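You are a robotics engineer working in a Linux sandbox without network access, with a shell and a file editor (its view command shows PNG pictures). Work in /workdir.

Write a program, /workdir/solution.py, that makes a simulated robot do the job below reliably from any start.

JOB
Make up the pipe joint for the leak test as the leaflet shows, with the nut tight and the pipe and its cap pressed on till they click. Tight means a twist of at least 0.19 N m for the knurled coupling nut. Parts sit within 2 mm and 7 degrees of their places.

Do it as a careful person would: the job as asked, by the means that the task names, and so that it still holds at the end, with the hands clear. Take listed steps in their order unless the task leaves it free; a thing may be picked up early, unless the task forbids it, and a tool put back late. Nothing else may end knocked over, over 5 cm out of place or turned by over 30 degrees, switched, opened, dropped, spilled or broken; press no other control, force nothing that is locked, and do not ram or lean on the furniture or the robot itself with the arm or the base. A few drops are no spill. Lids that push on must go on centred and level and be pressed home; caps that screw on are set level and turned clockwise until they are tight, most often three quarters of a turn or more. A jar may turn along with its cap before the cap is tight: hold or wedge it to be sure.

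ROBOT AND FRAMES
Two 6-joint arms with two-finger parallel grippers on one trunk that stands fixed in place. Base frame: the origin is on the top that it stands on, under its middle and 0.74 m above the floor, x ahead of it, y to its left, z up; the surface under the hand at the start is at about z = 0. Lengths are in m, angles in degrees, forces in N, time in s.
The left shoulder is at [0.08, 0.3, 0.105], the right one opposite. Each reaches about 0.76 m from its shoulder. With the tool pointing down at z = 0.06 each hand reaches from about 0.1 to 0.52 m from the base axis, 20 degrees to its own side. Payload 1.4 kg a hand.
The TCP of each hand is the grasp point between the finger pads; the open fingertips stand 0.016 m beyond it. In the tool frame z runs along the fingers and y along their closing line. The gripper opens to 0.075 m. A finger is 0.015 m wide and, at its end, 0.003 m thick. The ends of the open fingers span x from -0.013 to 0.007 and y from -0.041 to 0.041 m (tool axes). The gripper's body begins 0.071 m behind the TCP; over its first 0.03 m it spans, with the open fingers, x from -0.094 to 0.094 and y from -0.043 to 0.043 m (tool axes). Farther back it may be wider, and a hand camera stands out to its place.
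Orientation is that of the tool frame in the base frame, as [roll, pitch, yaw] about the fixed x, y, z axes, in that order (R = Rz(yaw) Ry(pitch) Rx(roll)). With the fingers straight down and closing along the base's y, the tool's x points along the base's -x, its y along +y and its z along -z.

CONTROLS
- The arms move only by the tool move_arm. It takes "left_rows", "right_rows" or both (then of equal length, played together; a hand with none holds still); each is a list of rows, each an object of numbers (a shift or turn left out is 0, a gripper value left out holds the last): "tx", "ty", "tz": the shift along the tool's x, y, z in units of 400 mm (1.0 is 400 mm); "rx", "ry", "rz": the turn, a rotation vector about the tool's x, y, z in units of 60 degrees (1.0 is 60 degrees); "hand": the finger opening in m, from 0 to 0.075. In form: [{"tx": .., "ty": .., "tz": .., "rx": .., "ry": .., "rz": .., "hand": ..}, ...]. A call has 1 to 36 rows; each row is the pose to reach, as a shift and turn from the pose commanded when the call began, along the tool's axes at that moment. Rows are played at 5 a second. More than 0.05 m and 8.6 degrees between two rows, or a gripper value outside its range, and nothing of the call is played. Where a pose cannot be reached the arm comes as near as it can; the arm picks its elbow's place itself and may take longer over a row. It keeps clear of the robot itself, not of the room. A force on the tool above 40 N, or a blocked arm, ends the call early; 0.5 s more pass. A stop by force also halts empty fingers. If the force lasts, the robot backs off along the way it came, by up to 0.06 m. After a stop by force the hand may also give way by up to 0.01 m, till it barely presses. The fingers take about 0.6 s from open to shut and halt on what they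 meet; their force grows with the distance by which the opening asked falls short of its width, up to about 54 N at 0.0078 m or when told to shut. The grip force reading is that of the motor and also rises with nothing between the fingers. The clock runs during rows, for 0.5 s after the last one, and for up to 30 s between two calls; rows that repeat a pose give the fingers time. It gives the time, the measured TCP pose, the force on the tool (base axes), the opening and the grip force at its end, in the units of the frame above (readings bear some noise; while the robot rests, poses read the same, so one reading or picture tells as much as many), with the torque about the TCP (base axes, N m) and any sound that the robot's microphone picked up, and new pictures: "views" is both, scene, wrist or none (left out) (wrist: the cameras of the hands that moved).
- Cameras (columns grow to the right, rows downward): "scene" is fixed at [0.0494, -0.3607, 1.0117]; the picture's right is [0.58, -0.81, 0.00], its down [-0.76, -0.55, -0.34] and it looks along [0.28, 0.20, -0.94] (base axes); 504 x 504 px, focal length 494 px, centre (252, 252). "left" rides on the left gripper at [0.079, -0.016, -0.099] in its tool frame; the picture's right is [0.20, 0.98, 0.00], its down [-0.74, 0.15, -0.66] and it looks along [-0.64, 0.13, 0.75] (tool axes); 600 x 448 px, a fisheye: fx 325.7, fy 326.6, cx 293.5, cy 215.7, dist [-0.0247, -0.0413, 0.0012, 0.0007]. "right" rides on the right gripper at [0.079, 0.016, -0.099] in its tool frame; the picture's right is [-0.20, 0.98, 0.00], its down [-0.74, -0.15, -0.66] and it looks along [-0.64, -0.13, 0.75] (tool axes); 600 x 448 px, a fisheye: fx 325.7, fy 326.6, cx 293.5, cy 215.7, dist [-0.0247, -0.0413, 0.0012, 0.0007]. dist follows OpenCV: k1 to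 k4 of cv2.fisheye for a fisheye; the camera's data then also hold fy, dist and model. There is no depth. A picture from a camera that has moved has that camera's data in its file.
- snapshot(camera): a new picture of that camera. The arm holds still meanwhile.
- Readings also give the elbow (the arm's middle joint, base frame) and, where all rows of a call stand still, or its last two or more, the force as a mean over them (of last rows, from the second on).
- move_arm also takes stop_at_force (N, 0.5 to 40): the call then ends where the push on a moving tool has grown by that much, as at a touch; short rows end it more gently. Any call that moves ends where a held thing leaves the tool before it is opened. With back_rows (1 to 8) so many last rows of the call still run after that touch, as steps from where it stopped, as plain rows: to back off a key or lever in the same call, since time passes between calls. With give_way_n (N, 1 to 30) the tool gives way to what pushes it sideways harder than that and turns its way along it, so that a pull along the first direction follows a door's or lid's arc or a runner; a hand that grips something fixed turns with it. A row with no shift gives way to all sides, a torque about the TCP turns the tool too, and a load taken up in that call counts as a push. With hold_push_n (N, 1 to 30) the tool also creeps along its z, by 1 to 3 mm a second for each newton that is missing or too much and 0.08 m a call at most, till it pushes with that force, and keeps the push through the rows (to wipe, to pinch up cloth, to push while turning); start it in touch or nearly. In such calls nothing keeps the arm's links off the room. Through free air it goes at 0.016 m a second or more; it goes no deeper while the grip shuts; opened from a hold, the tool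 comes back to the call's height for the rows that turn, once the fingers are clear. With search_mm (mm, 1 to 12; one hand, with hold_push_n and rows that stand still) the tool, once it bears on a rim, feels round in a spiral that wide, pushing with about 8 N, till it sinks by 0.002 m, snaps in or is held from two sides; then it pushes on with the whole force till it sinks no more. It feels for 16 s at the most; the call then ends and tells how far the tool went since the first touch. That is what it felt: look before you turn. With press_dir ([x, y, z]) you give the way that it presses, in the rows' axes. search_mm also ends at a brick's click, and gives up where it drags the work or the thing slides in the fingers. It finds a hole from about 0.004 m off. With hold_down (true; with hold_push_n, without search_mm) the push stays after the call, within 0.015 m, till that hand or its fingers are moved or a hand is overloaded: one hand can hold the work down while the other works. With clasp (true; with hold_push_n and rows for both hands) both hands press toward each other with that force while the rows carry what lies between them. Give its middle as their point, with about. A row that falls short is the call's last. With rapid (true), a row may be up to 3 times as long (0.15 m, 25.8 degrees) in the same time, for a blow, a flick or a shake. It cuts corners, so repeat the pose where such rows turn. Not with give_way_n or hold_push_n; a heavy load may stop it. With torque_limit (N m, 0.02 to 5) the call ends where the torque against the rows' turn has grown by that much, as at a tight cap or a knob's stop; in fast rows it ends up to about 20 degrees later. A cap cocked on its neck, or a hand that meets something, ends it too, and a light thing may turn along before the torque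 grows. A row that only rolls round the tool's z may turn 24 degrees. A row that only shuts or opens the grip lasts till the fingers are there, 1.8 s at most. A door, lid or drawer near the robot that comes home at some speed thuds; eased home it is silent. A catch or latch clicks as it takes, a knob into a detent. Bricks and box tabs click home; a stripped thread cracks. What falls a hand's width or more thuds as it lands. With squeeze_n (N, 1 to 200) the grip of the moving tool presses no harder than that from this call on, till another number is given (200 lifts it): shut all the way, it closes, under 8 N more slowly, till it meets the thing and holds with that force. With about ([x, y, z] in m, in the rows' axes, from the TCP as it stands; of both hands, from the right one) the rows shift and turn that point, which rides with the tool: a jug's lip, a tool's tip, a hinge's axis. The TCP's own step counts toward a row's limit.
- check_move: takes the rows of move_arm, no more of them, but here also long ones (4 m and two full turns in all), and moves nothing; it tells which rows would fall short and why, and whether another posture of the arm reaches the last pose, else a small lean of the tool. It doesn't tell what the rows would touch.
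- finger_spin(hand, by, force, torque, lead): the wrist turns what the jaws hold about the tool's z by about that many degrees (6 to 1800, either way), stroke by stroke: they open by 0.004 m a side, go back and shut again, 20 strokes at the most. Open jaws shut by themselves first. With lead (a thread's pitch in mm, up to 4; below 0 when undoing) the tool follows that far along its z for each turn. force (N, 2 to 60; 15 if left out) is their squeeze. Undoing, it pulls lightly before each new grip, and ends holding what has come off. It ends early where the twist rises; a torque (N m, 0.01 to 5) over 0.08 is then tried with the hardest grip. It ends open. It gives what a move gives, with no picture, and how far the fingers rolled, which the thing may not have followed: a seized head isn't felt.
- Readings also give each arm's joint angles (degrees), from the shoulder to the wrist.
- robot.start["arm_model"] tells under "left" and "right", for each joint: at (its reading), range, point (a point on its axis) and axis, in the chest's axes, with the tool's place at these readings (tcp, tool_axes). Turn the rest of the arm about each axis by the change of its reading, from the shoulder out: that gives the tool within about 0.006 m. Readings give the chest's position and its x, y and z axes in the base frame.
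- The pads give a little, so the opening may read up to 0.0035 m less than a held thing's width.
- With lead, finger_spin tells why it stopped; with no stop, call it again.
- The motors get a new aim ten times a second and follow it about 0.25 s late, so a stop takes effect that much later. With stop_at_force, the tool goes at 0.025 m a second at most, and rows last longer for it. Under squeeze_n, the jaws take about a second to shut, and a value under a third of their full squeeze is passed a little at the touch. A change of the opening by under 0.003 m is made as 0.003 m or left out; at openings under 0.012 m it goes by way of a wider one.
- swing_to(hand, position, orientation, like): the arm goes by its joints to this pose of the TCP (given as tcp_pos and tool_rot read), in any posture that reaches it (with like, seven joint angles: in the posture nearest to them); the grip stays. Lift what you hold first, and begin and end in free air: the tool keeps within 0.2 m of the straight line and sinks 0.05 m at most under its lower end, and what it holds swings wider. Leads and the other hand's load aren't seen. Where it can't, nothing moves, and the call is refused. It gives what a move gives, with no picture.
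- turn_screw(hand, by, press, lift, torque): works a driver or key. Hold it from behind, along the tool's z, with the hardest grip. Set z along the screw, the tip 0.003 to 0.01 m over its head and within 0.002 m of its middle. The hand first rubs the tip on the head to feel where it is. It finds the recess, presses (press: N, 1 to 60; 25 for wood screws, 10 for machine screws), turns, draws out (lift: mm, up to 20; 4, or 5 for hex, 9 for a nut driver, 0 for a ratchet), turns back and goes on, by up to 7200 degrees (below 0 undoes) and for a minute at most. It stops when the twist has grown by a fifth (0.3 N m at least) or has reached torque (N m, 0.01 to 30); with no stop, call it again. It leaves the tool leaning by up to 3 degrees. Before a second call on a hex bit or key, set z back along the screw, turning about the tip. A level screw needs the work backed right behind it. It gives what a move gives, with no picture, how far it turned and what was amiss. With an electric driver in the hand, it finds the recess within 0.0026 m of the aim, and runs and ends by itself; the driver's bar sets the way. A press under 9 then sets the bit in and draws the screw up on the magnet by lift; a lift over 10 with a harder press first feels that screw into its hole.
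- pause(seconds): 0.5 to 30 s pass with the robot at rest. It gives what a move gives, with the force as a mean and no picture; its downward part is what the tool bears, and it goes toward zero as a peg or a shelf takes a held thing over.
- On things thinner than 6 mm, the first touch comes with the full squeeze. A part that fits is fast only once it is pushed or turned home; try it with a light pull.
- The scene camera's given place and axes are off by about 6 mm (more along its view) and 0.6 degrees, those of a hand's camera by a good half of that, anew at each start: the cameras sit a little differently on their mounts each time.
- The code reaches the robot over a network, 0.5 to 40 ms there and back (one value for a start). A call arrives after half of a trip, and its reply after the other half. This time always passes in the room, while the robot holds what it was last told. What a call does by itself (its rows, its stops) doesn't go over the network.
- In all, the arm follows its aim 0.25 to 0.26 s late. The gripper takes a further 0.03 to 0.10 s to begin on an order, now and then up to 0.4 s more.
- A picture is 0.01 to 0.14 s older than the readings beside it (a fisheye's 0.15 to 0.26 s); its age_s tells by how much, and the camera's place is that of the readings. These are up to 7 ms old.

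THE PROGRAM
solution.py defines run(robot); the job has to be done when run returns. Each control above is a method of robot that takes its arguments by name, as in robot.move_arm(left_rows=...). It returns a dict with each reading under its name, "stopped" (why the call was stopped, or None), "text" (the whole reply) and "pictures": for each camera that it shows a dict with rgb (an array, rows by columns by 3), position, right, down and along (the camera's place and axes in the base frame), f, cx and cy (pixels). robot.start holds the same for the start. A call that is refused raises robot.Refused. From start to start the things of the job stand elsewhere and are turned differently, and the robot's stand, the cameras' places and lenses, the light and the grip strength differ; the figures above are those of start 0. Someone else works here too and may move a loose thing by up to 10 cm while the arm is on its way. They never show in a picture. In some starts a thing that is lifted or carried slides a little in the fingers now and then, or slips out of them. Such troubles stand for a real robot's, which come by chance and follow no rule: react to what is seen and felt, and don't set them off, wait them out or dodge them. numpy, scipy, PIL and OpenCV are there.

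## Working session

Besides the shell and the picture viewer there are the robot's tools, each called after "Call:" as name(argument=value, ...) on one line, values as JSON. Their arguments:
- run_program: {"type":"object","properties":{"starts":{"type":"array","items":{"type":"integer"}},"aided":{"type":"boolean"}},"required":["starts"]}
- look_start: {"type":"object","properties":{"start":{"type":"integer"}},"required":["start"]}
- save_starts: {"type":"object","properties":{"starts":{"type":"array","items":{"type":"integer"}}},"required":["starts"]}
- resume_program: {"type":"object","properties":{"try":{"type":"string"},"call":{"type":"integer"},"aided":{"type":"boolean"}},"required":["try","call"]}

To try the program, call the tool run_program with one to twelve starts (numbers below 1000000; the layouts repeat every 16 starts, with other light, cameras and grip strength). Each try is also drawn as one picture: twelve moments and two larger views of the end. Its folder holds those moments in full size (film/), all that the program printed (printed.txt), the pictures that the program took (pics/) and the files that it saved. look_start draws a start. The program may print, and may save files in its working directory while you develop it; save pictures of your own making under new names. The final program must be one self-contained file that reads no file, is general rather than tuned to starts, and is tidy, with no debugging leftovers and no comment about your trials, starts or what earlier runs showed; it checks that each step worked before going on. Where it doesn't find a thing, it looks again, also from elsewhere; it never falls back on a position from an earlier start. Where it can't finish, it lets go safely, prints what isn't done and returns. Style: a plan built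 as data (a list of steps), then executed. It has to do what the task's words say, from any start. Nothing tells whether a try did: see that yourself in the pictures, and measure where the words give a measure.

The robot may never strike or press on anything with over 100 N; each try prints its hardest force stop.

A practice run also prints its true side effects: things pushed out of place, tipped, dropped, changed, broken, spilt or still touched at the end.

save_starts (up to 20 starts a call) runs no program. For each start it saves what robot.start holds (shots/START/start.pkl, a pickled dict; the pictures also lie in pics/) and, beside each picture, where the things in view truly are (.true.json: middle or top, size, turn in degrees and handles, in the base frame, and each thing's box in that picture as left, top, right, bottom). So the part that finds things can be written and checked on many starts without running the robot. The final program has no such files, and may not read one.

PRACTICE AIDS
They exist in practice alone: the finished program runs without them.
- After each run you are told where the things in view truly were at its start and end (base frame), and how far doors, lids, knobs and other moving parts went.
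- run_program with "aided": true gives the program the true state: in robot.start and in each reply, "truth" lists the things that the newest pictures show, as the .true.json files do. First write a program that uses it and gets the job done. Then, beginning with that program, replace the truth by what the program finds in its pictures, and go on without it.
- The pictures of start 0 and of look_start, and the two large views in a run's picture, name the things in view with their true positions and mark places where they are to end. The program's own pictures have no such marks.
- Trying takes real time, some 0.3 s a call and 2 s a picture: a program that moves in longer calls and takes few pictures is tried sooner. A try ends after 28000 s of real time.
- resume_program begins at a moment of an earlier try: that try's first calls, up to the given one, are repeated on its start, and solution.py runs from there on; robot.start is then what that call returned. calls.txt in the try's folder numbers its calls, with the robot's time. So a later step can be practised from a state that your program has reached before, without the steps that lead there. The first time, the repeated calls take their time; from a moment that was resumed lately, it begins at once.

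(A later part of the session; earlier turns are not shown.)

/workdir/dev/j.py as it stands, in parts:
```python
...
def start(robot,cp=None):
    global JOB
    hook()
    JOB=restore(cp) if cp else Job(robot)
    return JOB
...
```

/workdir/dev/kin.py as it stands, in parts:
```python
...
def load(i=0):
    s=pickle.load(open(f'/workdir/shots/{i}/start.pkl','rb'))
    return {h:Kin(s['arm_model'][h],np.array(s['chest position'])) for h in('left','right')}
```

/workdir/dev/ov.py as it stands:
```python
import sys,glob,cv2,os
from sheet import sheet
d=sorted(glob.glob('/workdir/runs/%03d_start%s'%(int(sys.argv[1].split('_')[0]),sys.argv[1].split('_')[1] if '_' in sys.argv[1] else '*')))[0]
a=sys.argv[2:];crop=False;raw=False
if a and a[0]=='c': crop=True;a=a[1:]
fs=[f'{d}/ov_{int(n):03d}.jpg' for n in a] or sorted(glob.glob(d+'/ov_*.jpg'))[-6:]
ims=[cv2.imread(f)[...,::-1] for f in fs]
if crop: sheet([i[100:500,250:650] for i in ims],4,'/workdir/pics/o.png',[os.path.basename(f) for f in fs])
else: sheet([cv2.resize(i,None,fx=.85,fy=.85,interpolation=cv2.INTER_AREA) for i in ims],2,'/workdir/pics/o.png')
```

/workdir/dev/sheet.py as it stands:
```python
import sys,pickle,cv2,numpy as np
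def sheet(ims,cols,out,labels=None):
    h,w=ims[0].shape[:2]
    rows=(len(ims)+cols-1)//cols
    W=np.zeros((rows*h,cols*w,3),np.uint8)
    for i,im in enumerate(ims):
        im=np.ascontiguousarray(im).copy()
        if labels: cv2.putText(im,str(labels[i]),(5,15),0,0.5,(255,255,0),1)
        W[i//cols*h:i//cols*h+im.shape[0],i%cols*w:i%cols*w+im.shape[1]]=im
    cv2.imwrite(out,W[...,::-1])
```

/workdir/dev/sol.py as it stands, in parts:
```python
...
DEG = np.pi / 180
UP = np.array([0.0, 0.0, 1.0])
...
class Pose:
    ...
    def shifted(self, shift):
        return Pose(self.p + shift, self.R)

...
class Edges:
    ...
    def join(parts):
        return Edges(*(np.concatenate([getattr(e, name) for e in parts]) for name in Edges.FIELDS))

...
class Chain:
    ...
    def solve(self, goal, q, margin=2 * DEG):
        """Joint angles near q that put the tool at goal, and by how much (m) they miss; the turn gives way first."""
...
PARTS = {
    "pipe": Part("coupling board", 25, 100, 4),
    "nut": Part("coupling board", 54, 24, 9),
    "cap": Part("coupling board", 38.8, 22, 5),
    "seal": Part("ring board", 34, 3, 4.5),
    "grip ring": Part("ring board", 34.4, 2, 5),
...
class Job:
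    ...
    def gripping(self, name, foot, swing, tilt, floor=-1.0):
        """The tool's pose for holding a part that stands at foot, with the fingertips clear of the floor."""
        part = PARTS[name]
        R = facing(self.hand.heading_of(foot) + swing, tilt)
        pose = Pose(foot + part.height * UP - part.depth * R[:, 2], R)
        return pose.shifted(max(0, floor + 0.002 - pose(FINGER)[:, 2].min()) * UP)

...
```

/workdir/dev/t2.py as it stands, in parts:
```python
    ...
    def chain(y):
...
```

View /workdir/pics/o.png

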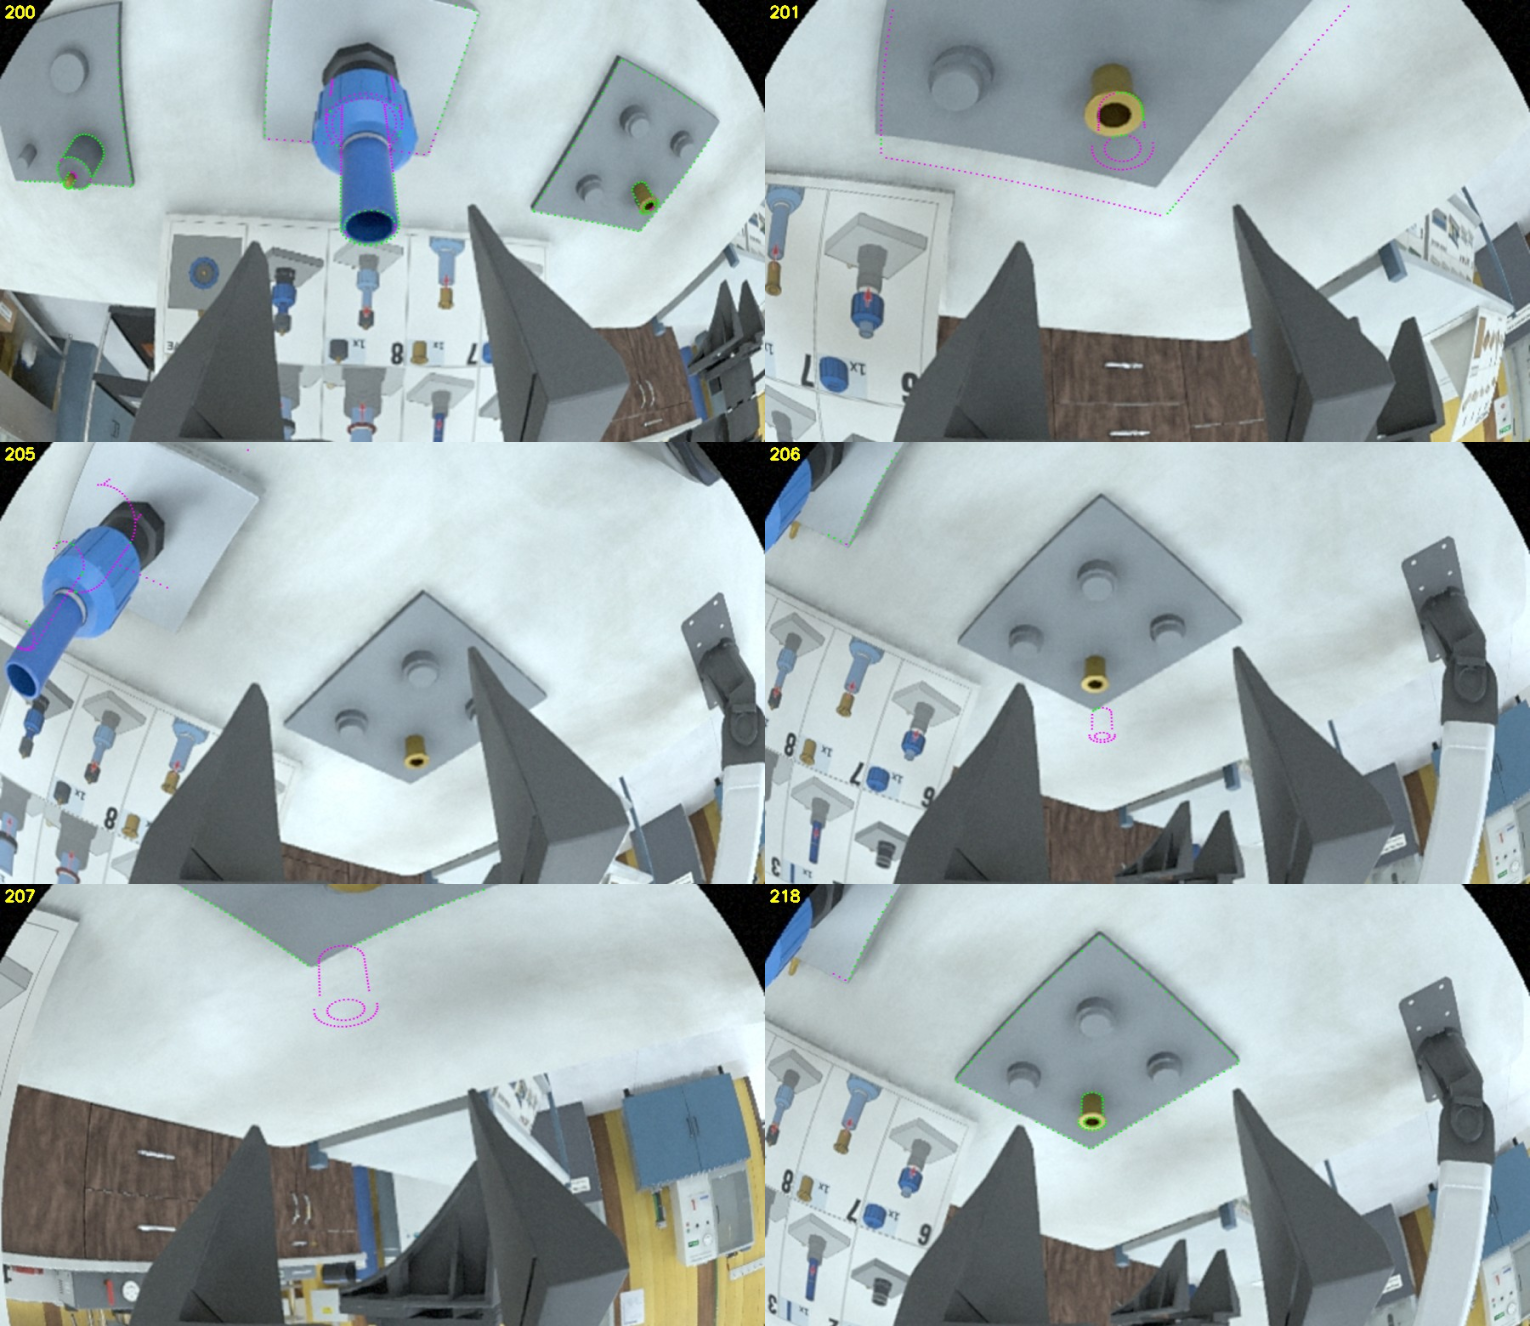

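```bash
cd /workdir/dev; cat > rr.py <<'E'
import sys,pickle,glob,numpy as np
np.set_printoptions(precision=1,suppress=True,linewidth=200)
d=sorted(glob.glob('/workdir/runs/%03d_start%s'%(int(sys.argv[1].split('_')[0]),sys.argv[1].split('_')[1] if '_' in sys.argv[1] else '*')))[0]
st,log=pickle.load(open(d+'/log.pkl','rb'))
a,b=int(sys.argv[2]),int(sys.argv[3]);t0=0
for n,name,kw,r in log:
    if a<=n<=b:
        rows=kw.get('right_rows') or [{}]
        print(n,len(rows),'dt%.1f'%(r.get('t',0)-t0),np.array(r.get('right_tcp_pos',[0]))*1e3,np.array(r.get('right_tool_rot',[0])),np.array(r.get('right_joint angles',[0])),'last',np.array([rows[-1].get(k,0)*400 for k in('tx','ty','tz')]),np.array([rows[-1].get(k,0)*60 for k in('rx','ry','rz')]))
    t0=r.get('t',t0)
E
python rr.py 39_6 196 222; sed -n 195,222p ../runs/039_start6/calls.txt | cut -c1-150
```

```text
196 2 dt0.9 [ 317.3 -204.4  105.8] [-177.4   -2.5  152.4] [14.4 10.8  0.  97.7 75.1 90.2 41.9] last [ 0.  0. -4.] [-0.  -0.  -5.4]
197 4 dt1.5 [ 318.1 -205.3  105.9] [-177.5   -2.5  152.2] [14.2 10.8  0.  97.7 75.  90.2 41.9] last [0. 0. 0.] [0. 0. 0.]
198 8 dt2.1 [ 320.2 -205.9  107.8] [ 179.9   -3.2 -157.3] [20.3 13.6  0.  93.9 75.7 90.  -2.4] last [0. 0. 0.] [  0.   -0.  -51.1]
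199 7 dt2.0 [ 320.9 -204.1  179. ] [-179.9    8.4 -156.9] [20.4  4.4  0.  86.7 80.5 89.7 -2.7] last [  3.4  -0.1 -74. ] [  0.4 -12.   -0. ]
200 5 dt1.5 [ 295.3 -215.2  195.1] [-179.7   11.7 -156.5] [20.1 -3.9  0.  91.2 80.9 89.6 -3.2] last [ 27.4   1.1 -19.1] [ 0.1 -3.  -0.1]
201 16 dt4.4 [381.7  95.1  90.2] [-179.4   17.8 -141.2] [51.3 57.   0.  27.4 78.4 94.4 11.9] last [-176.1  251.6  147.5] [ -3.1  -5.9 -15.1]
202 4 dt1.8 [380.8  93.4  84. ] [-179.1   17.  -141.2] [51.3 56.5  0.  29.7 77.3 94.5 11.9] last [0. 0. 0.] [0. 0. 0.]
203 4 dt1.3 [380.3  91.8 112.6] [-179.5   18.8 -141.3] [51.2 59.1  0.  17.9 84.8 94.4 11.8] last [ -7.3  -3.1 -25.7] [-0.4 -1.7  0.2]
204 4 dt1.6 [380.6  91.7 112.7] [-179.6   18.8 -141.3] [51.1 59.   0.  17.9 84.7 94.4 11.8] last [0. 0. 0.] [0. 0. 0.]
205 11 dt2.8 [249.7 -75.4 185.7] [-179.9   10.3 -126.9] [50.1  6.6  0.  82.8 80.4 89.5 -3. ] last [ 164.3  -48.3 -145.9] [ -4.4   6.9 -14.2]
206 6 dt2.6 [241.1 -20.4 176.7] [ 179.9   15.1 -120. ] [57.  10.2  0.  80.8 73.8 89.2 -2.9] last [-34.5  39.4  27.5] [-1.5 -3.2 -6.8]
207 12 dt3.7 [416.6 136.4 110.4] [-179.3   33.8 -111.5] [ 49.1  51.5   0.   37.1  59.   80.  -16.3] last [-190.9  -75.6  130.5] [ -3.2 -17.6  -7.2]
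208 4 dt1.8 [416.7 136.6 105.3] [-179.5   33.3 -111.7] [ 49.   52.2   0.   36.8  59.2  80.  -16.3] last [0. 0. 0.] [0. 0. 0.]
209 5 dt1.7 [417.  136.4 137.9] [-179.1   34.5 -111.5] [ 49.   58.9   0.   16.3  71.7  79.9 -16.3] last [-18.2   0.2 -28.3] [ 0.6 -1.3 -0.1]
210 4 dt1.5 [415.4 135.8 132.7] [-179.5   33.6 -111.6] [ 49.1  59.2   0.   16.8  71.8  79.9 -16.3] last [0. 0. 0.] [0. 0. 0.]
211 12 dt3.0 [253.1 -71.6 191.3] [ 179.8   10.8 -126.6] [49.8  7.5  0.  80.4 81.3 89.1 -3.6] last [ 175.8   74.6 -194.7] [ 5.1 22.1 13.8]
212 5 dt2.3 [243.8 -15.3 177.2] [ 180.    15.1 -119.7] [57.1 11.6  0.  79.1 74.2 89.2 -3. ] last [-34.5  40.1  27.4] [-1.5 -3.2 -6.9]
213 11 dt3.7 [401.5 116.3  89.8] [176.9  32.2 -83.5] [ 45.8  61.5   0.   20.6  78.6  63.5 -47. ] last [-169.9  -73.4  124.6] [-16.7 -17.7 -34.2]
214 4 dt1.8 [405.7 120.8 112.4] [-179.3   34.7  -81.4] [ 45.8  57.7   0.   23.6  75.3  63.5 -47. ] last [0. 0. 0.] [0. 0. 0.]
215 6 dt1.8 [402.3 116.3 133.2] [-178.7   35.3  -81.1] [ 45.7  58.3   0.   17.6  80.   63.4 -47. ] last [-18.4   3.1 -31.2] [ 2.4 -1.8 -1.1]
216 4 dt1.5 [402.8 116.8 143.2] [-177.2   36.2  -80.3] [ 45.7  57.9   0.   16.1  80.4  63.4 -47. ] last [0. 0. 0.] [0. 0. 0.]
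217 12 dt3.0 [247.8 -76.3 191.7] [ 179.6   10.6 -126.5] [49.9  6.2  0.  81.7 81.5 89.  -3.5] last [  97.4  172.6 -148.7] [16.6 23.1 41.6]
218 6 dt2.9 [241.8 -19.3 179.4] [ 180.    15.5 -119.4] [57.1 10.3  0.  80.2 74.1 89.1 -3.4] last [-35.5  40.   26.9] [-1.5 -3.5 -7.1]
219 12 dt3.3 [373.2  94.2  75.1] [-177.5   17.3 -169.4] [ 52.7  61.7   0.   21.4  85.6 103.4  41.2] last [-133.   -62.4  132.9] [16.2 -2.7 49.1]
220 4 dt1.7 [376.3  98.3  86.2] [-179.4   19.3 -170.2] [ 52.7  58.4   0.   25.4  82.2 103.5  41.3] last [0. 0. 0.] [0. 0. 0.]
221 4 dt1.5 [377.8  98.1 114.6] [ 178.6   21.3 -170.6] [ 52.6  58.8   0.   18.   86.4 103.4  41. ] last [ -8.7   1.2 -28.2] [-2.5 -2.4 -0.1]
222 4 dt1.5 [376.1  98.1 113.6] [ 178.8   21.3 -170.4] [ 52.8  57.6   0.   20.5  85.2 103.5  41. ] last [0. 0. 0.] [0. 0. 0.]
195 447.9 s move_arm
196 448.8 s move_arm
197 450.3 s move_arm
198 452.4 s move_arm
199 454.4 s move_arm
200 455.9 s move_arm
201 460.3 s move_arm
202 462.1 s move_arm
203 463.4 s move_arm
204 465.0 s move_arm
205 467.8 s move_arm
206 470.4 s move_arm
207 474.1 s move_arm
208 475.9 s move_arm
209 477.6 s move_arm
210 479.1 s move_arm
211 482.1 s move_arm
212 484.4 s move_arm
213 488.1 s move_arm
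214 489.9 s move_arm
215 491.7 s move_arm
216 493.2 s move_arm
217 496.2 s move_arm
218 499.1 s move_arm
219 502.4 s move_arm
220 504.1 s move_arm
221 505.6 s move_arm
222 507.1 s move_arm
```

```bash
cd /workdir/dev; python l2.py 39_1 84 130 | cut -c1-200; python rr.py 39_1 86 116; python - <<'E'
import pickle,numpy as np
st,log=pickle.load(open('/workdir/runs/039_start1/log.pkl','rb'))
print(st['arm_model']['right']['range'])
E
```

```text
#84 9 z108.6 F-0,1,19 o27.6/0 | sta.71/121 lin.95/36 gri1.00/61 TIPS [-1.9 .3 88.5]sealT(367 -200 z69 t8 y-123) thruT(367 -200 z74 t8 y-128)
#85 12 z106.3 F-0,1,22 o27.6/0 | sta.29/47 lin.92/35 gri1.00/61 TIPS [-2.2 .0 87.2]sealT(367 -200 z69 t5 y-123) thruT(367 -200 z74 t5 y-128)
#86 29 z111.3 F1,0,3 o27.4/0 | sta.69/123 lin.92/35 gri1.00/61 TIPS [ .2 .2 89.1]sealT(367 -200 z69 t4 y-123) thruT(367 -200 z74 t4 y-128)
  > slide 0.08695 8 24 -> 0.08724845976849813
#87 4 z112.3 F2,1,-0 o27.4/0
#88 4 h50.0 z112.7 F1,0,0 o49.5/0
  > tamp 0.0977354388078824 0.08695 0.0275 24 -> 0.08724845976849813
    sealT(367 -200 z69 t4 y-123) thrust ringT(367 -200 z74 t4 y-128)
== checkpoint 3 call 88
===== 4 put the grip ring on
  > choose_grip grip ring -> (0, 15)
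#89 17 z93.9 F-6,-6,-3 o49.5/0 | lin.07/5 gri.14/17
  > straddle grip ring 0 15 -> False
#90 4 h48.4 z96.1 F-6,-5,-3 o49.5/0
#91 5 z127.0 F-4,-4,-4 o49.5/0
#92 4 h75.0 z125.9 F-2,-3,-3 o74.5/0
#93 11 z209.7 F3,2,3 o74.5/0 | sta.21/12
  > find ring board -> False
  > find grip ring -> False
  > find liner -> False
#94 6 z189.9 F1,-1,-0 o74.5/0 | sta.78/12
  > find ring board -> True
  > find grip ring -> True
  > find liner -> True
  > choose_grip grip ring -> (-30, 15)
#95 11 z93.6 F-4,-3,-3 o74.5/0 | gri.08/10 lin.04/3
  > straddle grip ring -30 15 -> False
#96 4 h48.4 z89.7 F-4,-3,-2 o48.4/0
#97 5 z102.1 F-1,-1,-4 o48.4/0
#98 4 h75.0 z113.8 F-7,-5,-6 o74.5/0
#99 11 z212.6 F2,2,2 o74.5/0 | sta.10/5 pip.09/4
  > find ring board -> False
  > find grip ring -> False
  > find liner -> False
#100 6 z191.4 F1,-0,-0 o74.5/0 | sta.85/11
  > find ring board -> True
  > find grip ring -> True
  > find liner -> True
  > choose_grip grip ring -> (30, 15)
#101 10 z95.3 F-7,-6,-3 o74.5/0 | gri.11/13
  > straddle grip ring 30 15 -> False
#102 4 h48.4 z92.7 F-2,-2,-1 o48.4/0
#103 5 z114.2 F4,3,-1 o48.4/0
#104 4 h75.0 z107.4 F-9,-8,-8 o74.5/0
#105 11 z209.2 F2,1,2 o74.5/0 | sta.13/8
  > find ring board -> False
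  > find grip ring -> False
  > find liner -> False
#106 6 z191.6 F2,4,2 o74.5/0 | sta.71/10
  > find ring board -> True
  > find grip ring -> True
  > find liner -> True
  > choose_grip grip ring -> (-60, 15)
#107 16 z110.3 F-6,-5,-2 o74.5/0 | gri.05/7
  > straddle grip ring -60 15 -> False
#108 4 h48.4 z88.3 F-11,-11,-9 o48.4/0
#109 7 z65.0 F2,0,0 o48.4/0 stops so far: 1, the hardest at 40 N | stopped in row 2 (right hand): the force on the tool passed its limit at 40 N (the readings are from after the stop)
#110 4 h75.0 z61.7 F5,3,0 o74.5/0 stops so far: 1, the hardest at 40 N
#111 15 z219.2 F2,2,2 o74.5/0 stops so far: 1, the hardest at 40 N | sta.16/9
  > find ring board -> True
  > find grip ring -> True
  > find liner -> True
#112 6 z200.4 F-0,0,1 o74.5/0 stops so far: 1, the hardest at 40 N | sta.78/12 gri.21/12
  > find ring board -> True
  > find grip ring -> True
  > choose_grip grip ring -> (60, 15)
#113 11 z111.4 F-2,-2,-3 o74.5/0 stops so far: 1, the hardest at 40 N | gri.11/14
  > straddle grip ring 60 15 -> False
#114 4 h48.4 z102.8 F-11,-10,-8 o48.4/0 stops so far: 1, the hardest at 40 N
#115 8 z69.5 F5,4,0 o48.4/0 stops so far: 2, the hardest at 40 N | stopped in row 2 (right hand): the force on the tool passed its limit at 40 N (the readings are from after the stop)
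#116 4 h75.0 z64.2 F0,0,-0 o74.5/0 stops so far: 2, the hardest at 40 N
#117 13 z216.0 F2,2,3 o74.5/0 stops so far: 2, the hardest at 40 N | sta.13/8
  > find ring board -> False
  > find grip ring -> False
  > find liner -> False
#118 6 z196.4 F-0,-2,0 o74.5/0 stops so far: 2, the hardest at 40 N | sta.78/13
  > find ring board -> True
  > find grip ring -> True
  > find liner -> True
  > choose_grip grip ring -> (0, 15)
#119 11 z109.6 F-4,-2,0 o74.5/0 stops so far: 2, the hardest at 40 N | gri.04/4
  > straddle grip ring 0 15 -> False
#120 4 h48.4 z92.1 F-10,-9,-6 o48.4/0 stops so far: 2, the hardest at 40 N
#121 5 z82.6 F-4,-3,-6 o48.4/0 stops so far: 2, the hardest at 40 N
#122 4 h75.0 z112.6 F1,1,-1 o74.5/0 stops so far: 2, the hardest at 40 N
#123 11 z216.6 F2,3,2 o74.5/0 stops so far: 2, the hardest at 40 N | sta.43/23 pip.88/30
  > find ring board -> True
  > find grip ring -> True
  > find liner -> True
#124 6 z197.0 F1,0,1 o74.5/0 stops so far: 2, the hardest at 40 N | sta.74/12 gri.78/46 lin1.00/41
  > choose_grip grip ring -> (-30, 15)
#125 11 z94.7 F-4,-5,-3 o74.5/0 stops so far: 2, the hardest at 40 N | gri.07/8 lin.10/8
  > straddle grip ring -30 15 -> False
#126 4 h48.4 z92.0 F2,2,1 o48.4/0 stops so far: 2, the hardest at 40 N
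#127 5 z134.3 F-2,-3,-5 o48.4/0 stops so far: 2, the hardest at 40 N
#128 4 h75.0 z111.1 F-16,-17,-14 o74.5/0 stops so far: 2, the hardest at 40 N
#129 11 z95.1 F6,6,1 o74.5/0 stops so far: 3, the hardest at 40 N | stopped in row 2 (right hand): the force on the tool passed its limit at 40 N (the readings are from after the stop) |
  > find ring board -> True
  > find grip ring -> True
  > find liner -> True
#130 11 z203.9 F2,3,3 o74.5/0 stops so far: 3, the hardest at 40 N | gri.05/3
  > find ring board -> False
86 29 dt6.5 [ 365.1 -193.4  111.3] [ 176.3   19.3 -165.5] [ 17.5   2.7   0.  104.8  53.   87.2   2.8] last [-46.4   7.2 -39.6] [ -1.5 -13.3  -0.6]
87 4 dt1.6 [ 365.1 -193.3  112.3] [ 176.1   19.5 -165.9] [ 17.4   2.6   0.  104.7  53.   87.2   3.1] last [-3.3  0.8 -7.2] [-0.4 -1.   0.6]
88 4 dt1.5 [ 365.1 -193.4  112.7] [ 176.    19.5 -166. ] [ 17.3   2.5   0.  104.7  53.   87.1   3.1] last [0. 0. 0.] [0. 0. 0.]
89 17 dt4.1 [434.5  48.5  93.9] [ 175.4   20.1 -142.1] [41.6 51.   0.  38.3 70.4 86.6  3.4] last [-111.2  216.2   80.2] [ -9.    1.5 -23. ]
90 4 dt1.5 [435.7  49.5  96.1] [ 175.3   20.5 -142.1] [41.6 51.   0.  37.8 70.4 86.6  3.4] last [0. 0. 0.] [0. 0. 0.]
91 5 dt1.6 [447.4  57.9 127. ] [ 174.9   25.  -142.5] [41.3 54.5  0.  24.9 75.4 86.5  3.5] last [-11.6  -0.5 -32.8] [ 0.1 -1.4  0.5]
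92 4 dt1.5 [447.5  58.4 125.9] [ 174.9   24.9 -142.5] [41.4 54.7  0.  24.7 75.4 86.5  3.5] last [0. 0. 0.] [0. 0. 0.]
93 11 dt2.8 [269.3 -41.5 209.7] [ 175.3   19.6 -133.3] [48.7  7.5  0.  76.9 75.8 85.9  1.9] last [ 146.8   46.3 -140.5] [-3.   2.5 -8.5]
94 6 dt2.5 [252.6  13.7 189.9] [ 175.    22.4 -126.3] [56.3 11.4  0.  77.6 68.4 86.   2.5] last [-24.4  45.5  30.5] [-2.8 -2.7 -6.7]
95 11 dt4.0 [436.8  55.1  93.6] [ 172.9   17.7 -171.7] [41.9 54.5  0.  31.7 75.  93.7 32. ] last [ -89.  -139.2  134.7] [14.2  0.8 43.6]
96 4 dt1.8 [437.2  54.8  89.7] [ 173.2   17.2 -171.9] [41.9 55.7  0.  30.3 75.9 93.7 32.2] last [0. 0. 0.] [0. 0. 0.]
97 5 dt1.8 [450.9  66.4 102.1] [ 170.4   20.9 -172.8] [41.7 57.3  0.  25.1 74.9 93.5 32.1] last [ -8.1   3.2 -28.1] [-1.5 -1.4 -0.1]
98 4 dt1.5 [451.8  67.7 113.8] [ 169.4   22.1 -173.2] [41.8 56.4  0.  24.5 74.9 93.5 32.1] last [0. 0. 0.] [0. 0. 0.]
99 11 dt2.8 [270.1 -40.8 212.6] [ 175.6   20.  -133.4] [48.9  7.6  0.  76.2 76.  86.4  2.2] last [ 143.3  -48.5 -150.9] [ -9.6   3.  -36.9]
100 6 dt2.3 [253.   14.1 191.4] [ 175.    23.2 -126.4] [56.3 10.8  0.  78.1 67.7 86.   2.5] last [-23.7  45.8  31.8] [-2.8 -2.4 -6.7]
101 10 dt3.9 [434.2  52.5  95.3] [ 179.1   21.7 -110.5] [ 42.   53.2   0.   33.8  74.   79.3 -25.9] last [ -85.8 -139.1  133.5] [ -2.4   2.7 -14.1]
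102 4 dt1.7 [435.   52.8  92.7] [ 178.7   21.4 -110.7] [ 41.9  54.1   0.   32.5  74.7  79.1 -25.9] last [0. 0. 0.] [0. 0. 0.]
103 5 dt2.0 [452.1  68.3 114.2] [-178.2   27.  -109.4] [ 41.8  56.8   0.   23.7  74.7  79.  -25.9] last [-10.9   2.4 -30.5] [ 0.7 -1.8 -0.3]
104 4 dt1.5 [450.7  66.7 107.4] [-178.8   26.1 -109.7] [ 41.8  56.7   0.   25.3  74.3  78.9 -26. ] last [0. 0. 0.] [0. 0. 0.]
105 11 dt2.8 [264.3 -42.3 209.2] [ 175.    19.7 -133. ] [49.2  6.6  0.  78.2 75.4 85.7  2.1] last [  99.7  126.9 -131.8] [ 4.3  2.2 21.1]
106 6 dt2.3 [252.9  14.4 191.6] [ 174.8   23.  -126.4] [56.3 11.1  0.  77.7 68.  85.9  2.5] last [-24.9  45.8  30.1] [-2.7 -2.8 -6.7]
107 16 dt5.0 [463.6  79.4 110.3] [163.   18.2 155.2] [42.  58.9  0.  21.1 76.9 99.1 62.1] last [ -89.9 -139.5  134.3] [22.2 -0.6 72.6]
108 4 dt1.7 [470.   83.   88.3] [163.7  18.5 155.2] [42.  60.2  0.  23.8 73.5 99.8 62.2] last [0. 0. 0.] [0. 0. 0.]
109 7 dt1.0 [466.4  80.4  65. ] [166.6  17.4 156.3] [42.  61.6  0.  25.6 73.2 99.7 62. ] last [-22.4  34.9 -15.6] [-9.4 -5.   1.7]
110 4 dt1.5 [465.5  79.2  61.7] [167.3  17.1 156.5] [42.  62.3  0.  24.8 73.9 99.8 62. ] last [0. 0. 0.] [0. 0. 0.]
111 15 dt3.6 [268.3 -41.  219.2] [ 175.4   20.5 -133.5] [49.   7.4  0.  74.9 77.1 86.3  2.4] last [  86.3 -145.4 -215.9] [-14.5   8.7 -66.3]
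112 6 dt3.1 [252.2  11.8 200.4] [ 174.9   22.9 -126.5] [56.2 11.2  0.  75.5 70.2 86.   2.6] last [-24.4  46.1  30.5] [-2.8 -2.7 -6.7]
113 11 dt3.8 [463.7  83.  111.4] [-167.1   26.5  -75.2] [ 42.2  60.4   0.   17.9  77.1  73.5 -55.9] last [ -92.9 -136.6  136. ] [-10.    1.8 -43.5]
114 4 dt1.7 [468.7  87.8 102.8] [-166.3   26.9  -74.8] [ 42.3  59.3   0.   22.6  72.8  73.5 -55.9] last [0. 0. 0.] [0. 0. 0.]
115 8 dt1.0 [461.7  82.1  69.5] [-171.3   24.7  -77.2] [ 42.3  61.5   0.   24.7  73.3  73.4 -55.6] last [-31.  -32.7 -27.9] [ 9.8 -6.6 -3.1]
116 4 dt1.5 [460.2  80.8  64.2] [-172.4   24.5  -77.6] [ 42.2  62.    0.   24.8  73.7  73.1 -55.7] last [0. 0. 0.] [0. 0. 0.]
[[-148.0, 173.0], [-88.0, 118.0], [0.0, 0.0], [2.0, 175.0], [-88.0, 88.0], [2.0, 178.0], [-118.0, 118.0]]
```

```bash
cd /workdir/dev; cat > osc.py <<'E'
import sys,pickle,glob,numpy as np,os
np.set_printoptions(precision=1,suppress=True,linewidth=200)
out=[]
for f in sorted(glob.glob('/workdir/runs/*/log.pkl')):
    try: st,log=pickle.load(open(f,'rb'))
    except Exception: continue
    prev=None
    for n,name,kw,r in log:
        if name!='move_arm' or 'right_tcp_pos' not in r: continue
        rows=kw.get('right_rows')
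        if rows and prev is not None and all(abs(x.get(k,0))<1e-9 for x in rows for k in('tx','ty','tz','rx','ry','rz')) and r['right_gripper_force']<2 and prev[1]['right_gripper_force']<2:
            q=prev[1]['right_joint angles']
            out.append((q[3],q[4],np.linalg.norm(np.subtract(r['right_tcp_pos'],prev[1]['right_tcp_pos']))*1e3,len(prev[0].get('right_rows',[])),f.split('/')[-2],n))
        prev=(kw,r)
out.sort()
for o in out:
    if o[0]<62: print('%.0f %.0f d%.1f rows%d %s %d'%o,end=' | ')
a=np.array([o[:3] for o in out]);print();print(np.percentile(a[a[:,0]>62,2],[50,90,99]))
E
python osc.py
```

```text
16 72 d5.5 rows5 039_start6 210 | 17 83 d14.3 rows5 039_start6 240 | 17 76 d5.2 rows5 039_start6 246 | 17 78 d2.2 rows5 039_start6 228 | 17 84 d20.1 rows11 039_start6 238 | 18 80 d10.0 rows6 039_start6 216 | 18 76 d23.9 rows11 039_start6 232 | 18 77 d11.0 rows11 039_start1 114 | 18 85 d0.3 rows4 039_start6 204 | 18 86 d2.0 rows4 039_start6 222 | 18 77 d35.6 rows6 039_start1 135 | 19 77 d20.0 rows11 039_start1 120 | 19 79 d31.5 rows5 039_start1 122 | 20 75 d0.6 rows5 039_start6 234 | 20 75 d25.3 rows5 039_start1 128 | 21 79 d23.4 rows11 039_start6 214 | 21 77 d23.2 rows16 039_start1 108 | 21 86 d12.2 rows12 039_start6 220 | 24 75 d7.1 rows5 039_start1 104 | 25 73 d5.7 rows8 039_start1 116 | 25 75 d1.2 rows5 039_start1 92 | 25 75 d11.8 rows5 039_start1 98 | 26 73 d3.6 rows7 039_start1 110 | 27 78 d6.5 rows16 039_start6 202 | 29 69 d4.7 rows11 039_start6 226 | 30 68 d1.8 rows13 039_start6 244 | 32 75 d3.9 rows11 039_start1 96 | 34 74 d2.7 rows10 039_start1 102 | 34 73 d4.5 rows5 039_start0 111 | 34 75 d5.4 rows10 039_start1 133 | 37 59 d5.1 rows12 039_start6 208 | 38 70 d2.7 rows17 039_start1 90 | 38 73 d3.0 rows11 039_start1 126 | 45 65 d0.0 rows9 039_start0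 109 | 
[0.2 1.  3. ]
```

```bash
cd /workdir/dev; cat > reach.py <<'E'
from harness import *
import json,glob
SHORT={'pipe':'marked pipe','nut':'knurled coupling nut','cap':'push-on cap','liner':'pipe liner','seal':'rubber seal'}
for s in range(16):
    st=pickle.load(open(f'/workdir/shots/{s}/start.pkl','rb'))
    class R: start=st
    job=Job(R);T={}
    for f in glob.glob(f'/workdir/shots/{s}/**/*.true.json',recursive=True):
        d=json.load(open(f));d=d if isinstance(d,list) else d.get('things')
        for t in d: T[t['name']]=t
    line=f'{s:2d} '
    for n in PARTS:
        t=T.get(SHORT.get(n,n))
        if t is None: line+=f'{n} ? ';continue
        foot=np.r_[t['centre'][:2],t['foot_top_z'][0]]
        e=[]
        for tilt in (15,25,35,40):
            g=job.gripping(n,foot,0,tilt)
            e.append([job.hand.chain.solve(g.shifted(dz*UP),np.radians([30,40,60,70,90,0]))[0][2]/DEG for dz in (0.0,0.03)])
        e=np.array(e)
        if e[0,1]<55: line+='\n     %-12s r%.0f '%(n,np.linalg.norm(foot[:2]-[.08,-.3])*1e3)+' '.join('%.0f/%.0f'%tuple(x) for x in e)
    print(line)
E
python reach.py
```

```text
 0 
     grip ring    r495 46/36 71/66 89/85 96/93
     liner        r553 26/26 30/8 64/58 75/70
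     thrust ring  r507 39/23 68/62 87/83 95/91
 1 
     grip ring    r495 46/36 71/66 89/85 96/93
     liner        r526 4/28 54/45 77/71 85/81
     thrust ring  r499 44/32 71/65 89/84 97/93
 2 
     pipe         r424 61/51 80/72 95/89 102/96
     grip ring    r495 46/36 71/66 89/85 96/93
     liner        r527 4/29 54/45 76/71 85/81
     thrust ring  r499 44/33 71/65 89/85 97/93
 3 
     liner        r480 55/46 77/71 94/89 101/97
 4 
     pipe         r424 61/51 80/72 95/89 102/96
     grip ring    r495 46/36 71/66 89/85 96/93
     liner        r540 4/28 45/33 71/65 81/76
     thrust ring  r499 44/32 71/65 89/84 97/93
 5 
     pipe         r423 62/52 80/73 96/89 103/97
     grip ring    r495 46/36 71/66 89/85 96/93
     liner        r512 19/21 62/54 82/77 90/86
     thrust ring  r499 44/32 71/65 89/84 97/93
 6 
     liner        r503 36/14 66/60 86/81 94/89
     thrust ring  r474 61/54 81/76 97/93 105/101
 7 
     liner        r480 54/45 76/70 93/88 101/96
     thrust ring  r474 61/54 81/76 98/93 105/101
 8 
     liner        r522 4/4 56/49 78/73 87/83
     thrust ring  r474 61/54 81/76 97/93 105/101
 9 
     pipe         r422 62/52 81/73 96/89 103/97
     grip ring    r495 46/36 71/66 89/85 96/93
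     liner        r553 26/26 30/8 64/58 75/70
     thrust ring  r499 44/32 70/65 89/84 97/93
10 
     pipe         r426 60/50 79/72 95/88 102/96
     grip ring    r495 46/36 71/66 89/85 96/93
     liner        r553 26/26 30/8 65/58 75/70
     thrust ring  r526 8/4 59/52 80/76 89/85
11 
     grip ring    r495 46/36 71/66 89/85 96/93
     liner        r574 26/26 21/26 53/45 66/60
     thrust ring  r499 44/32 71/65 89/84 97/93
12 
     liner        r522 4/4 56/49 78/73 87/83
     thrust ring  r474 61/54 81/76 98/93 105/101
13 
     pipe         r419 64/54 82/74 97/90 104/98
     grip ring    r504 39/23 67/62 86/82 94/90
     liner        r562 26/26 14/21 60/54 71/66
     thrust ring  r507 37/14 67/61 86/82 94/90
14 
     pipe         r423 62/52 80/73 96/89 103/97
     grip ring    r495 46/36 71/66 89/85 96/93
     liner        r531 28/26 50/41 74/69 83/79
     thrust ring  r499 44/32 71/65 89/84 97/93
15 
     grip ring    r495 46/36 71/66 89/85 96/92
     liner        r536 26/26 46/36 72/67 81/77
     thrust ring  r499 44/32 70/65 89/84 97/93
```

```bash
cd /workdir/dev; grep -n "straddle nut" ../runs/039_start4/log.txt; python l2.py 39_4 | grep -n -A22 "===== 5" | cut -c1-200; for s in 0 1 3 4 5 6; do echo "start $s"; python - <<E
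import pickle,numpy as np
np.set_printoptions(precision=1,suppress=True,linewidth=200)
st,log=pickle.load(open('/workdir/runs/039_start$s/log.pkl','rb'))
last={t['name']:np.array(t['centre']) for t in st['truth']}
for n,name,kw,r in log:
    for t in r.get('truth',[]) or []:
        c=np.array(t['centre'])
        if t['name'] in last and np.linalg.norm((c-last[t['name']])[:2])>0.004 and np.linalg.norm((c-np.array(r['right_tcp_pos']))[:2])>0.04: print('  ',n,t['name'],last[t['name']]*1e3,c*1e3)
        last[t['name']]=c
E
done
```

```text
255:  > straddle nut 0 15 -> False
273:  > straddle nut -30 15 -> True
164:===== 5 set the nut on
165-  > choose_grip nut -> (0, 15)
166-#112 14 z94.9 F-0,-0,1 o46.7/0 | nut.09/17 cap.90/106
167-  > straddle nut 0 15 -> False
168-#113 4 h68.0 z94.8 F-0,0,-1 o67.6/0
169-#114 4 z121.4 F-0,1,-1 o67.6/0
170-#115 4 h75.0 z122.7 F-1,0,-0 o74.7/0
171-#116 8 z196.6 F0,-0,0 o74.7/0 | sta.74/23
172-  > find coupling board -> True
173-  > find nut -> True
174-  > find cap -> True
175-#117 5 z196.9 F-0,1,-1 o74.7/0 | nut.92/95 cap.83/39
176-  > choose_grip nut -> (-30, 15)
177-#118 9 z96.7 F-2,0,-0 o74.7/0 | nut.92/164 cap.81/115
178-#119 11 h68.0 z76.7 F-3,2,-0 o67.6/0 | nut.95/184 cap.86/130
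179-#120 18 z38.5 F-0,-0,0 o67.6/0 | nut.91/190 cap.88/115
180-  > straddle nut -30 15 -> True
181-#121 4 h0.0 z38.5 F0,0,0 o52.6/57
182-#122 17 z62.9 F2,-2,0 o52.6/56 | nut.86/196 nut loc [-.5 -.0 9.0] tilt .2 foot [ -82.8 -283.8 32.4] T(372 -496 z32 t0 y-146)
183-  > pick nut -> None
184-#123 17 z201.7 F-2,-2,-2 o52.6/57 | pip.87/34 nut.87/198 nut loc [-.5 -.0 9.0] tilt .3 foot [ -1.0 -2.7 173.4] T(367 -203 z173 t0 y-67)
185-#124 13 z191.6 F-1,-1,-2 o52.6/57 | pip.81/26 nut.87/198 nut loc [-.5 -.0 9.0] tilt .4 foot [ -2.2 -.2 163.3] T(366 -201 z162 t1 y-66)
186-#125 9 z190.9 F0,1,-1 o52.6/56 | pip.80/28 nut.87/198 nut loc [-.5 -.0 9.0] tilt .2 foot [ -. -.1 162.6] T(367 -200 z162 t0 y-67)
start 0
start 1
   108 grip ring [440.  40.  23.] [441.  49.  23.]
   108 pipe liner [407. 112.  22.] [406. 117.  22.]
   108 ring board [395.  80.  12.] [395.  86.  12.]
   116 grip ring [442.  49.  23.] [431.  47.  24.]
start 3
start 4
start 5
start 6
```

```bash
cd /workdir/dev; python l2.py 39_4 0 22 | cut -c1-200; python ov.py 39_4 7 8 9 11 111 112
```

```text
===== 0 find the stand |
#1 3 h75.0 z178.8 F-1,0,-2 o75.0/0
#2 13 z205.1 F-1,0,-2 o75.0/0 |
  > find stand -> True
#3 6 z156.3 F-1,-1,-2 o75.0/0 | sta.80/164
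#4 9 z145.2 F2,1,0 o75.0/0 | sta.74/148
#5 10 z146.6 F-2,-0,-1 o75.0/0 | sta.73/123

== checkpoint 0 call 5
===== 1 press the pipe into the socket
#6 17 z195.6 F0,1,-2 o75.0/0 | sta.73/32
  > find coupling board -> True
  > find pipe -> True
  > find nut -> True
  > find cap -> True
#7 5 z197.5 F-1,2,-1 o75.0/0 | pip.99/102 nut.98/103 cap.79/37
  > choose_grip pipe -> (0, 15)
#8 10 z171.6 F-3,1,-1 o75.0/0 | pip.93/147 cap.95/41
#9 11 h39.0 z148.9 F0,-0,2 o39.0/0 | pip.92/156 cap.88/69
#10 18 z108.7 F0,-0,0 o39.0/0 | pip.81/152 nut1.00/14 cap.67/93
#11 9 z108.0 F1,-1,-1 o39.0/0 | pip.84/147 nut1.00/16 cap.73/101
#12 9 z108.3 F-0,1,-1 o39.0/0 | pip.88/165 nut1.00/14 cap.66/92
  > straddle pipe 0 15 -> True
#13 4 h0.0 z108.3 F1,0,1 o23.8/57
#14 17 z133.6 F-1,2,-1 o23.8/57 | pip.74/148 pipe loc [-.8 .0 2.8] tilt .3 foot [ -22.2 -329. 33.1] T(442 -520 z33 t0 y-96)
  > pick pipe -> None
#15 15 z197.2 F-0,-1,-1 o23.8/57 | sta.82/111 pip.75/151 pipe loc [-.8 . 2.9] tilt .4 foot [ .8 1.1 98.6] T(367 -199 z98 t1 y-48)
#16 13 z187.2 F-1,1,-1 o23.6/56 | sta.83/117 pip.75/151 pipe loc [-.8 . 2.9] tilt .1 foot [-.3 -.6 88.5] T(366 -201 z88 t2 y-55)
#17 9 z187.3 F-1,-1,-1 o23.4/58 | sta.84/118 pip.75/151 pipe loc [-.8 . 2.9] tilt .2 foot [-.5 -.8 88.6] T(366 -201 z88 t2 y-55)
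#18 9 z186.9 F-0,-0,-1 o23.4/57 | sta.83/118 pip.75/151 pipe loc [-.8 .0 2.9] tilt .1 foot [-.0 -.3 88.3] T(366 -201 z88 t2 y-55)
#19 15 z177.7 F2,0,0 o23.4/57 | sta.83/122 pip.75/151 pipe loc [-.8 .0 2.9] tilt .0 foot [ . -.9 79.0] T(366 -202 z79 t2 y-55)
  > thread 0.085 -> None
#20 14 z168.1 F-0,1,4 o23.4/57 | sta.85/130 pip.75/151 pipe loc [-.8 .0 2.9] tilt .8 foot [ .7 -.6 69.6] T(366 -201 z69 t2 y-55)
#21 13 z167.4 F-1,-1,8 o23.4/57 | sta.80/125 pip.75/151 pipe loc [-.8 . 2.9] tilt 1.8 foot [ 1.0 -.8 69.4] T(365 -202 z70 t1 y-55)
#22 15 z168.0 F-1,-1,0 o23.4/57 | sta.84/128 pip.75/151 pipe loc [-.8 . 2.9] tilt .3 foot [ .9 .2 69.4] T(367 -201 z69 t2 y-55)
  > slide 0.042 -> 0.06943836037519185
```

View /workdir/pics/o.png

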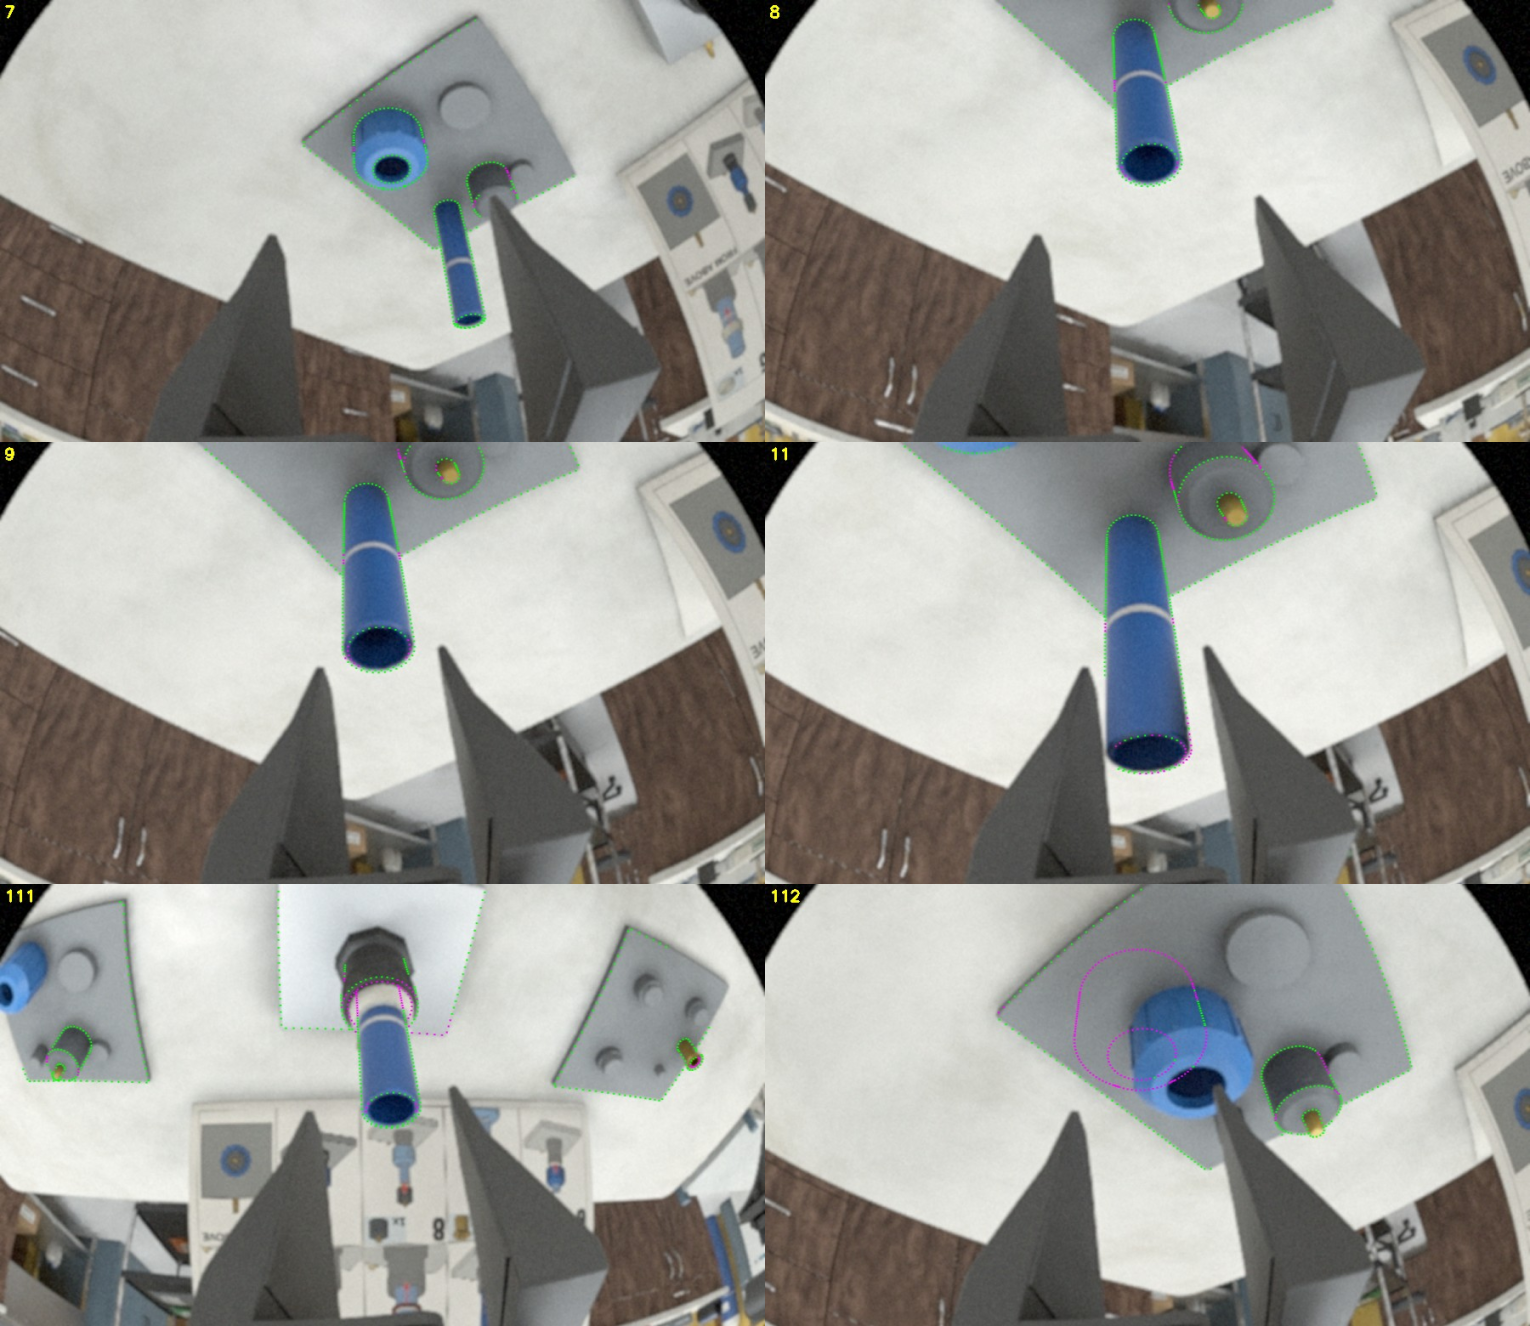

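```bash
cd /workdir/dev; cat > ev.py <<'E'
"""events in aided runs: jumps of things not held, slides in the fingers"""
import pickle,numpy as np,sys,glob
from scipy.spatial.transform import Rotation as Ro
np.set_printoptions(precision=1,suppress=True,linewidth=200)
for f in sorted(glob.glob('/workdir/runs/%03d_*/log.pkl'%int(sys.argv[1]))):
    print(f.split('/')[-2])
    st,log=pickle.load(open(f,'rb'))
    last={t['name']:(np.array(t['centre']),0) for t in st['truth']};grip=-1
    for n,name,kw,r in log:
        if r.get('right_gripper_force',0)>0.4 and r.get('right_opening',1)<0.07: grip=n
        if r.get('stopped'): print('  ',n,'STOP',r['stopped'][:90])
        if 'thud' in r.get('text',''): print('  ',n,[l for l in r['text'].split('\n') if 'thud' in l])
        for t in r.get('truth',[]) or []:
            c=np.array(t['centre'])
            if t['name'] in last:
                c0,n0=last[t['name']]
                if np.linalg.norm((c-c0)[:2])>0.004 and c0[2]<0.075 and c[2]<0.075 and abs(c[2]-c0[2])<0.012 and (grip<n0 or np.linalg.norm((c-np.array(r.get('right_tcp_pos',c+1)))[:2])>0.04): print('  ',n0,n,t['name'],c0*1e3,c*1e3,'tilt',t['tilt'])
            last[t['name']]=(c,n)
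E
python ev.py 39; for s in 0 1 3 4 5 6; do echo "== $s"; grep -o "HELD [a-z ]* loc \[[^]]*\]" ../runs/039_start$s/log.txt | sed 's/HELD //;s/loc //' | awk '{k=$0; gsub(/[][]/," ",k); n=split(k,a," "); nm=a[1]; x=a[n-2]; z=a[n]; if(nm!=p || (x-px)^2+(z-pz)^2>0.5){printf "%s%s(%.1f,%.1f)", (nm!=p?" | ":" "), (nm!=p?nm:""), x,z; px=x;pz=z}; p=nm} END{print ""}'; done
```

```text
039_start0
039_start1
   107 108 grip ring [440.  40.  23.] [441.  49.  23.] tilt 0
   107 108 pipe liner [407. 112.  22.] [406. 117.  22.] tilt 0
   107 108 ring board [395.  80.  12.] [395.  86.  12.] tilt 0
   109 STOP stopped in row 2 (right hand): the force on the tool passed its limit at 40 N (the reading
   115 STOP stopped in row 2 (right hand): the force on the tool passed its limit at 40 N (the reading
   115 116 grip ring [442.  49.  23.] [431.  47.  24.] tilt 38
   129 STOP stopped in row 2 (right hand): the force on the tool passed its limit at 40 N (the reading
039_start3
039_start4
   111 112 knurled coupling nut [ 342. -499.   29.] [ 372. -496.   29.] tilt 0
039_start5
039_start6
== 0
 | pipe(0.5,2.9) | seal(0.8,5.7) (-0.2,7.0) (-1.4,9.4) | thrust(0.6,17.2) | grip(1.3,9.4) (1.0,8.0) | nut(-1.2,6.7) | liner(-0.3,10.7) | cap(-1.2,3.0)
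== 1
 | pipe(0.6,4.2) | seal(0.6,7.2) | thrust(0.1,13.0)
== 3
 | pipe(0.4,3.2) | seal(2.0,6.7) | thrust(0.5,14.5) | grip(1.1,10.3) (1.4,11.5) | nut(-1.4,9.5) | liner(0.1,10.8) | cap(-1.6,5.5)
== 4
 | pipe(-0.8,2.8) | seal(0.4,6.2) | thrust(0.4,13.4) | grip(0.9,10.5) | nut(-0.5,9.1) | liner(0.0,10.5) | cap(-0.1,5.3)
== 5
 | pipe(0.6,3.6) | seal(0.2,6.3) | thrust(-0.0,14.5) | grip(1.7,11.7) | nut(-1.1,8.7) | liner(0.2,10.3) | cap(0.1,5.0)
== 6
 | pipe(-0.5,4.4) | seal(0.4,6.5) | thrust(0.7,14.8) | grip(3.2,12.4) | nut(-0.2,8.6)
```

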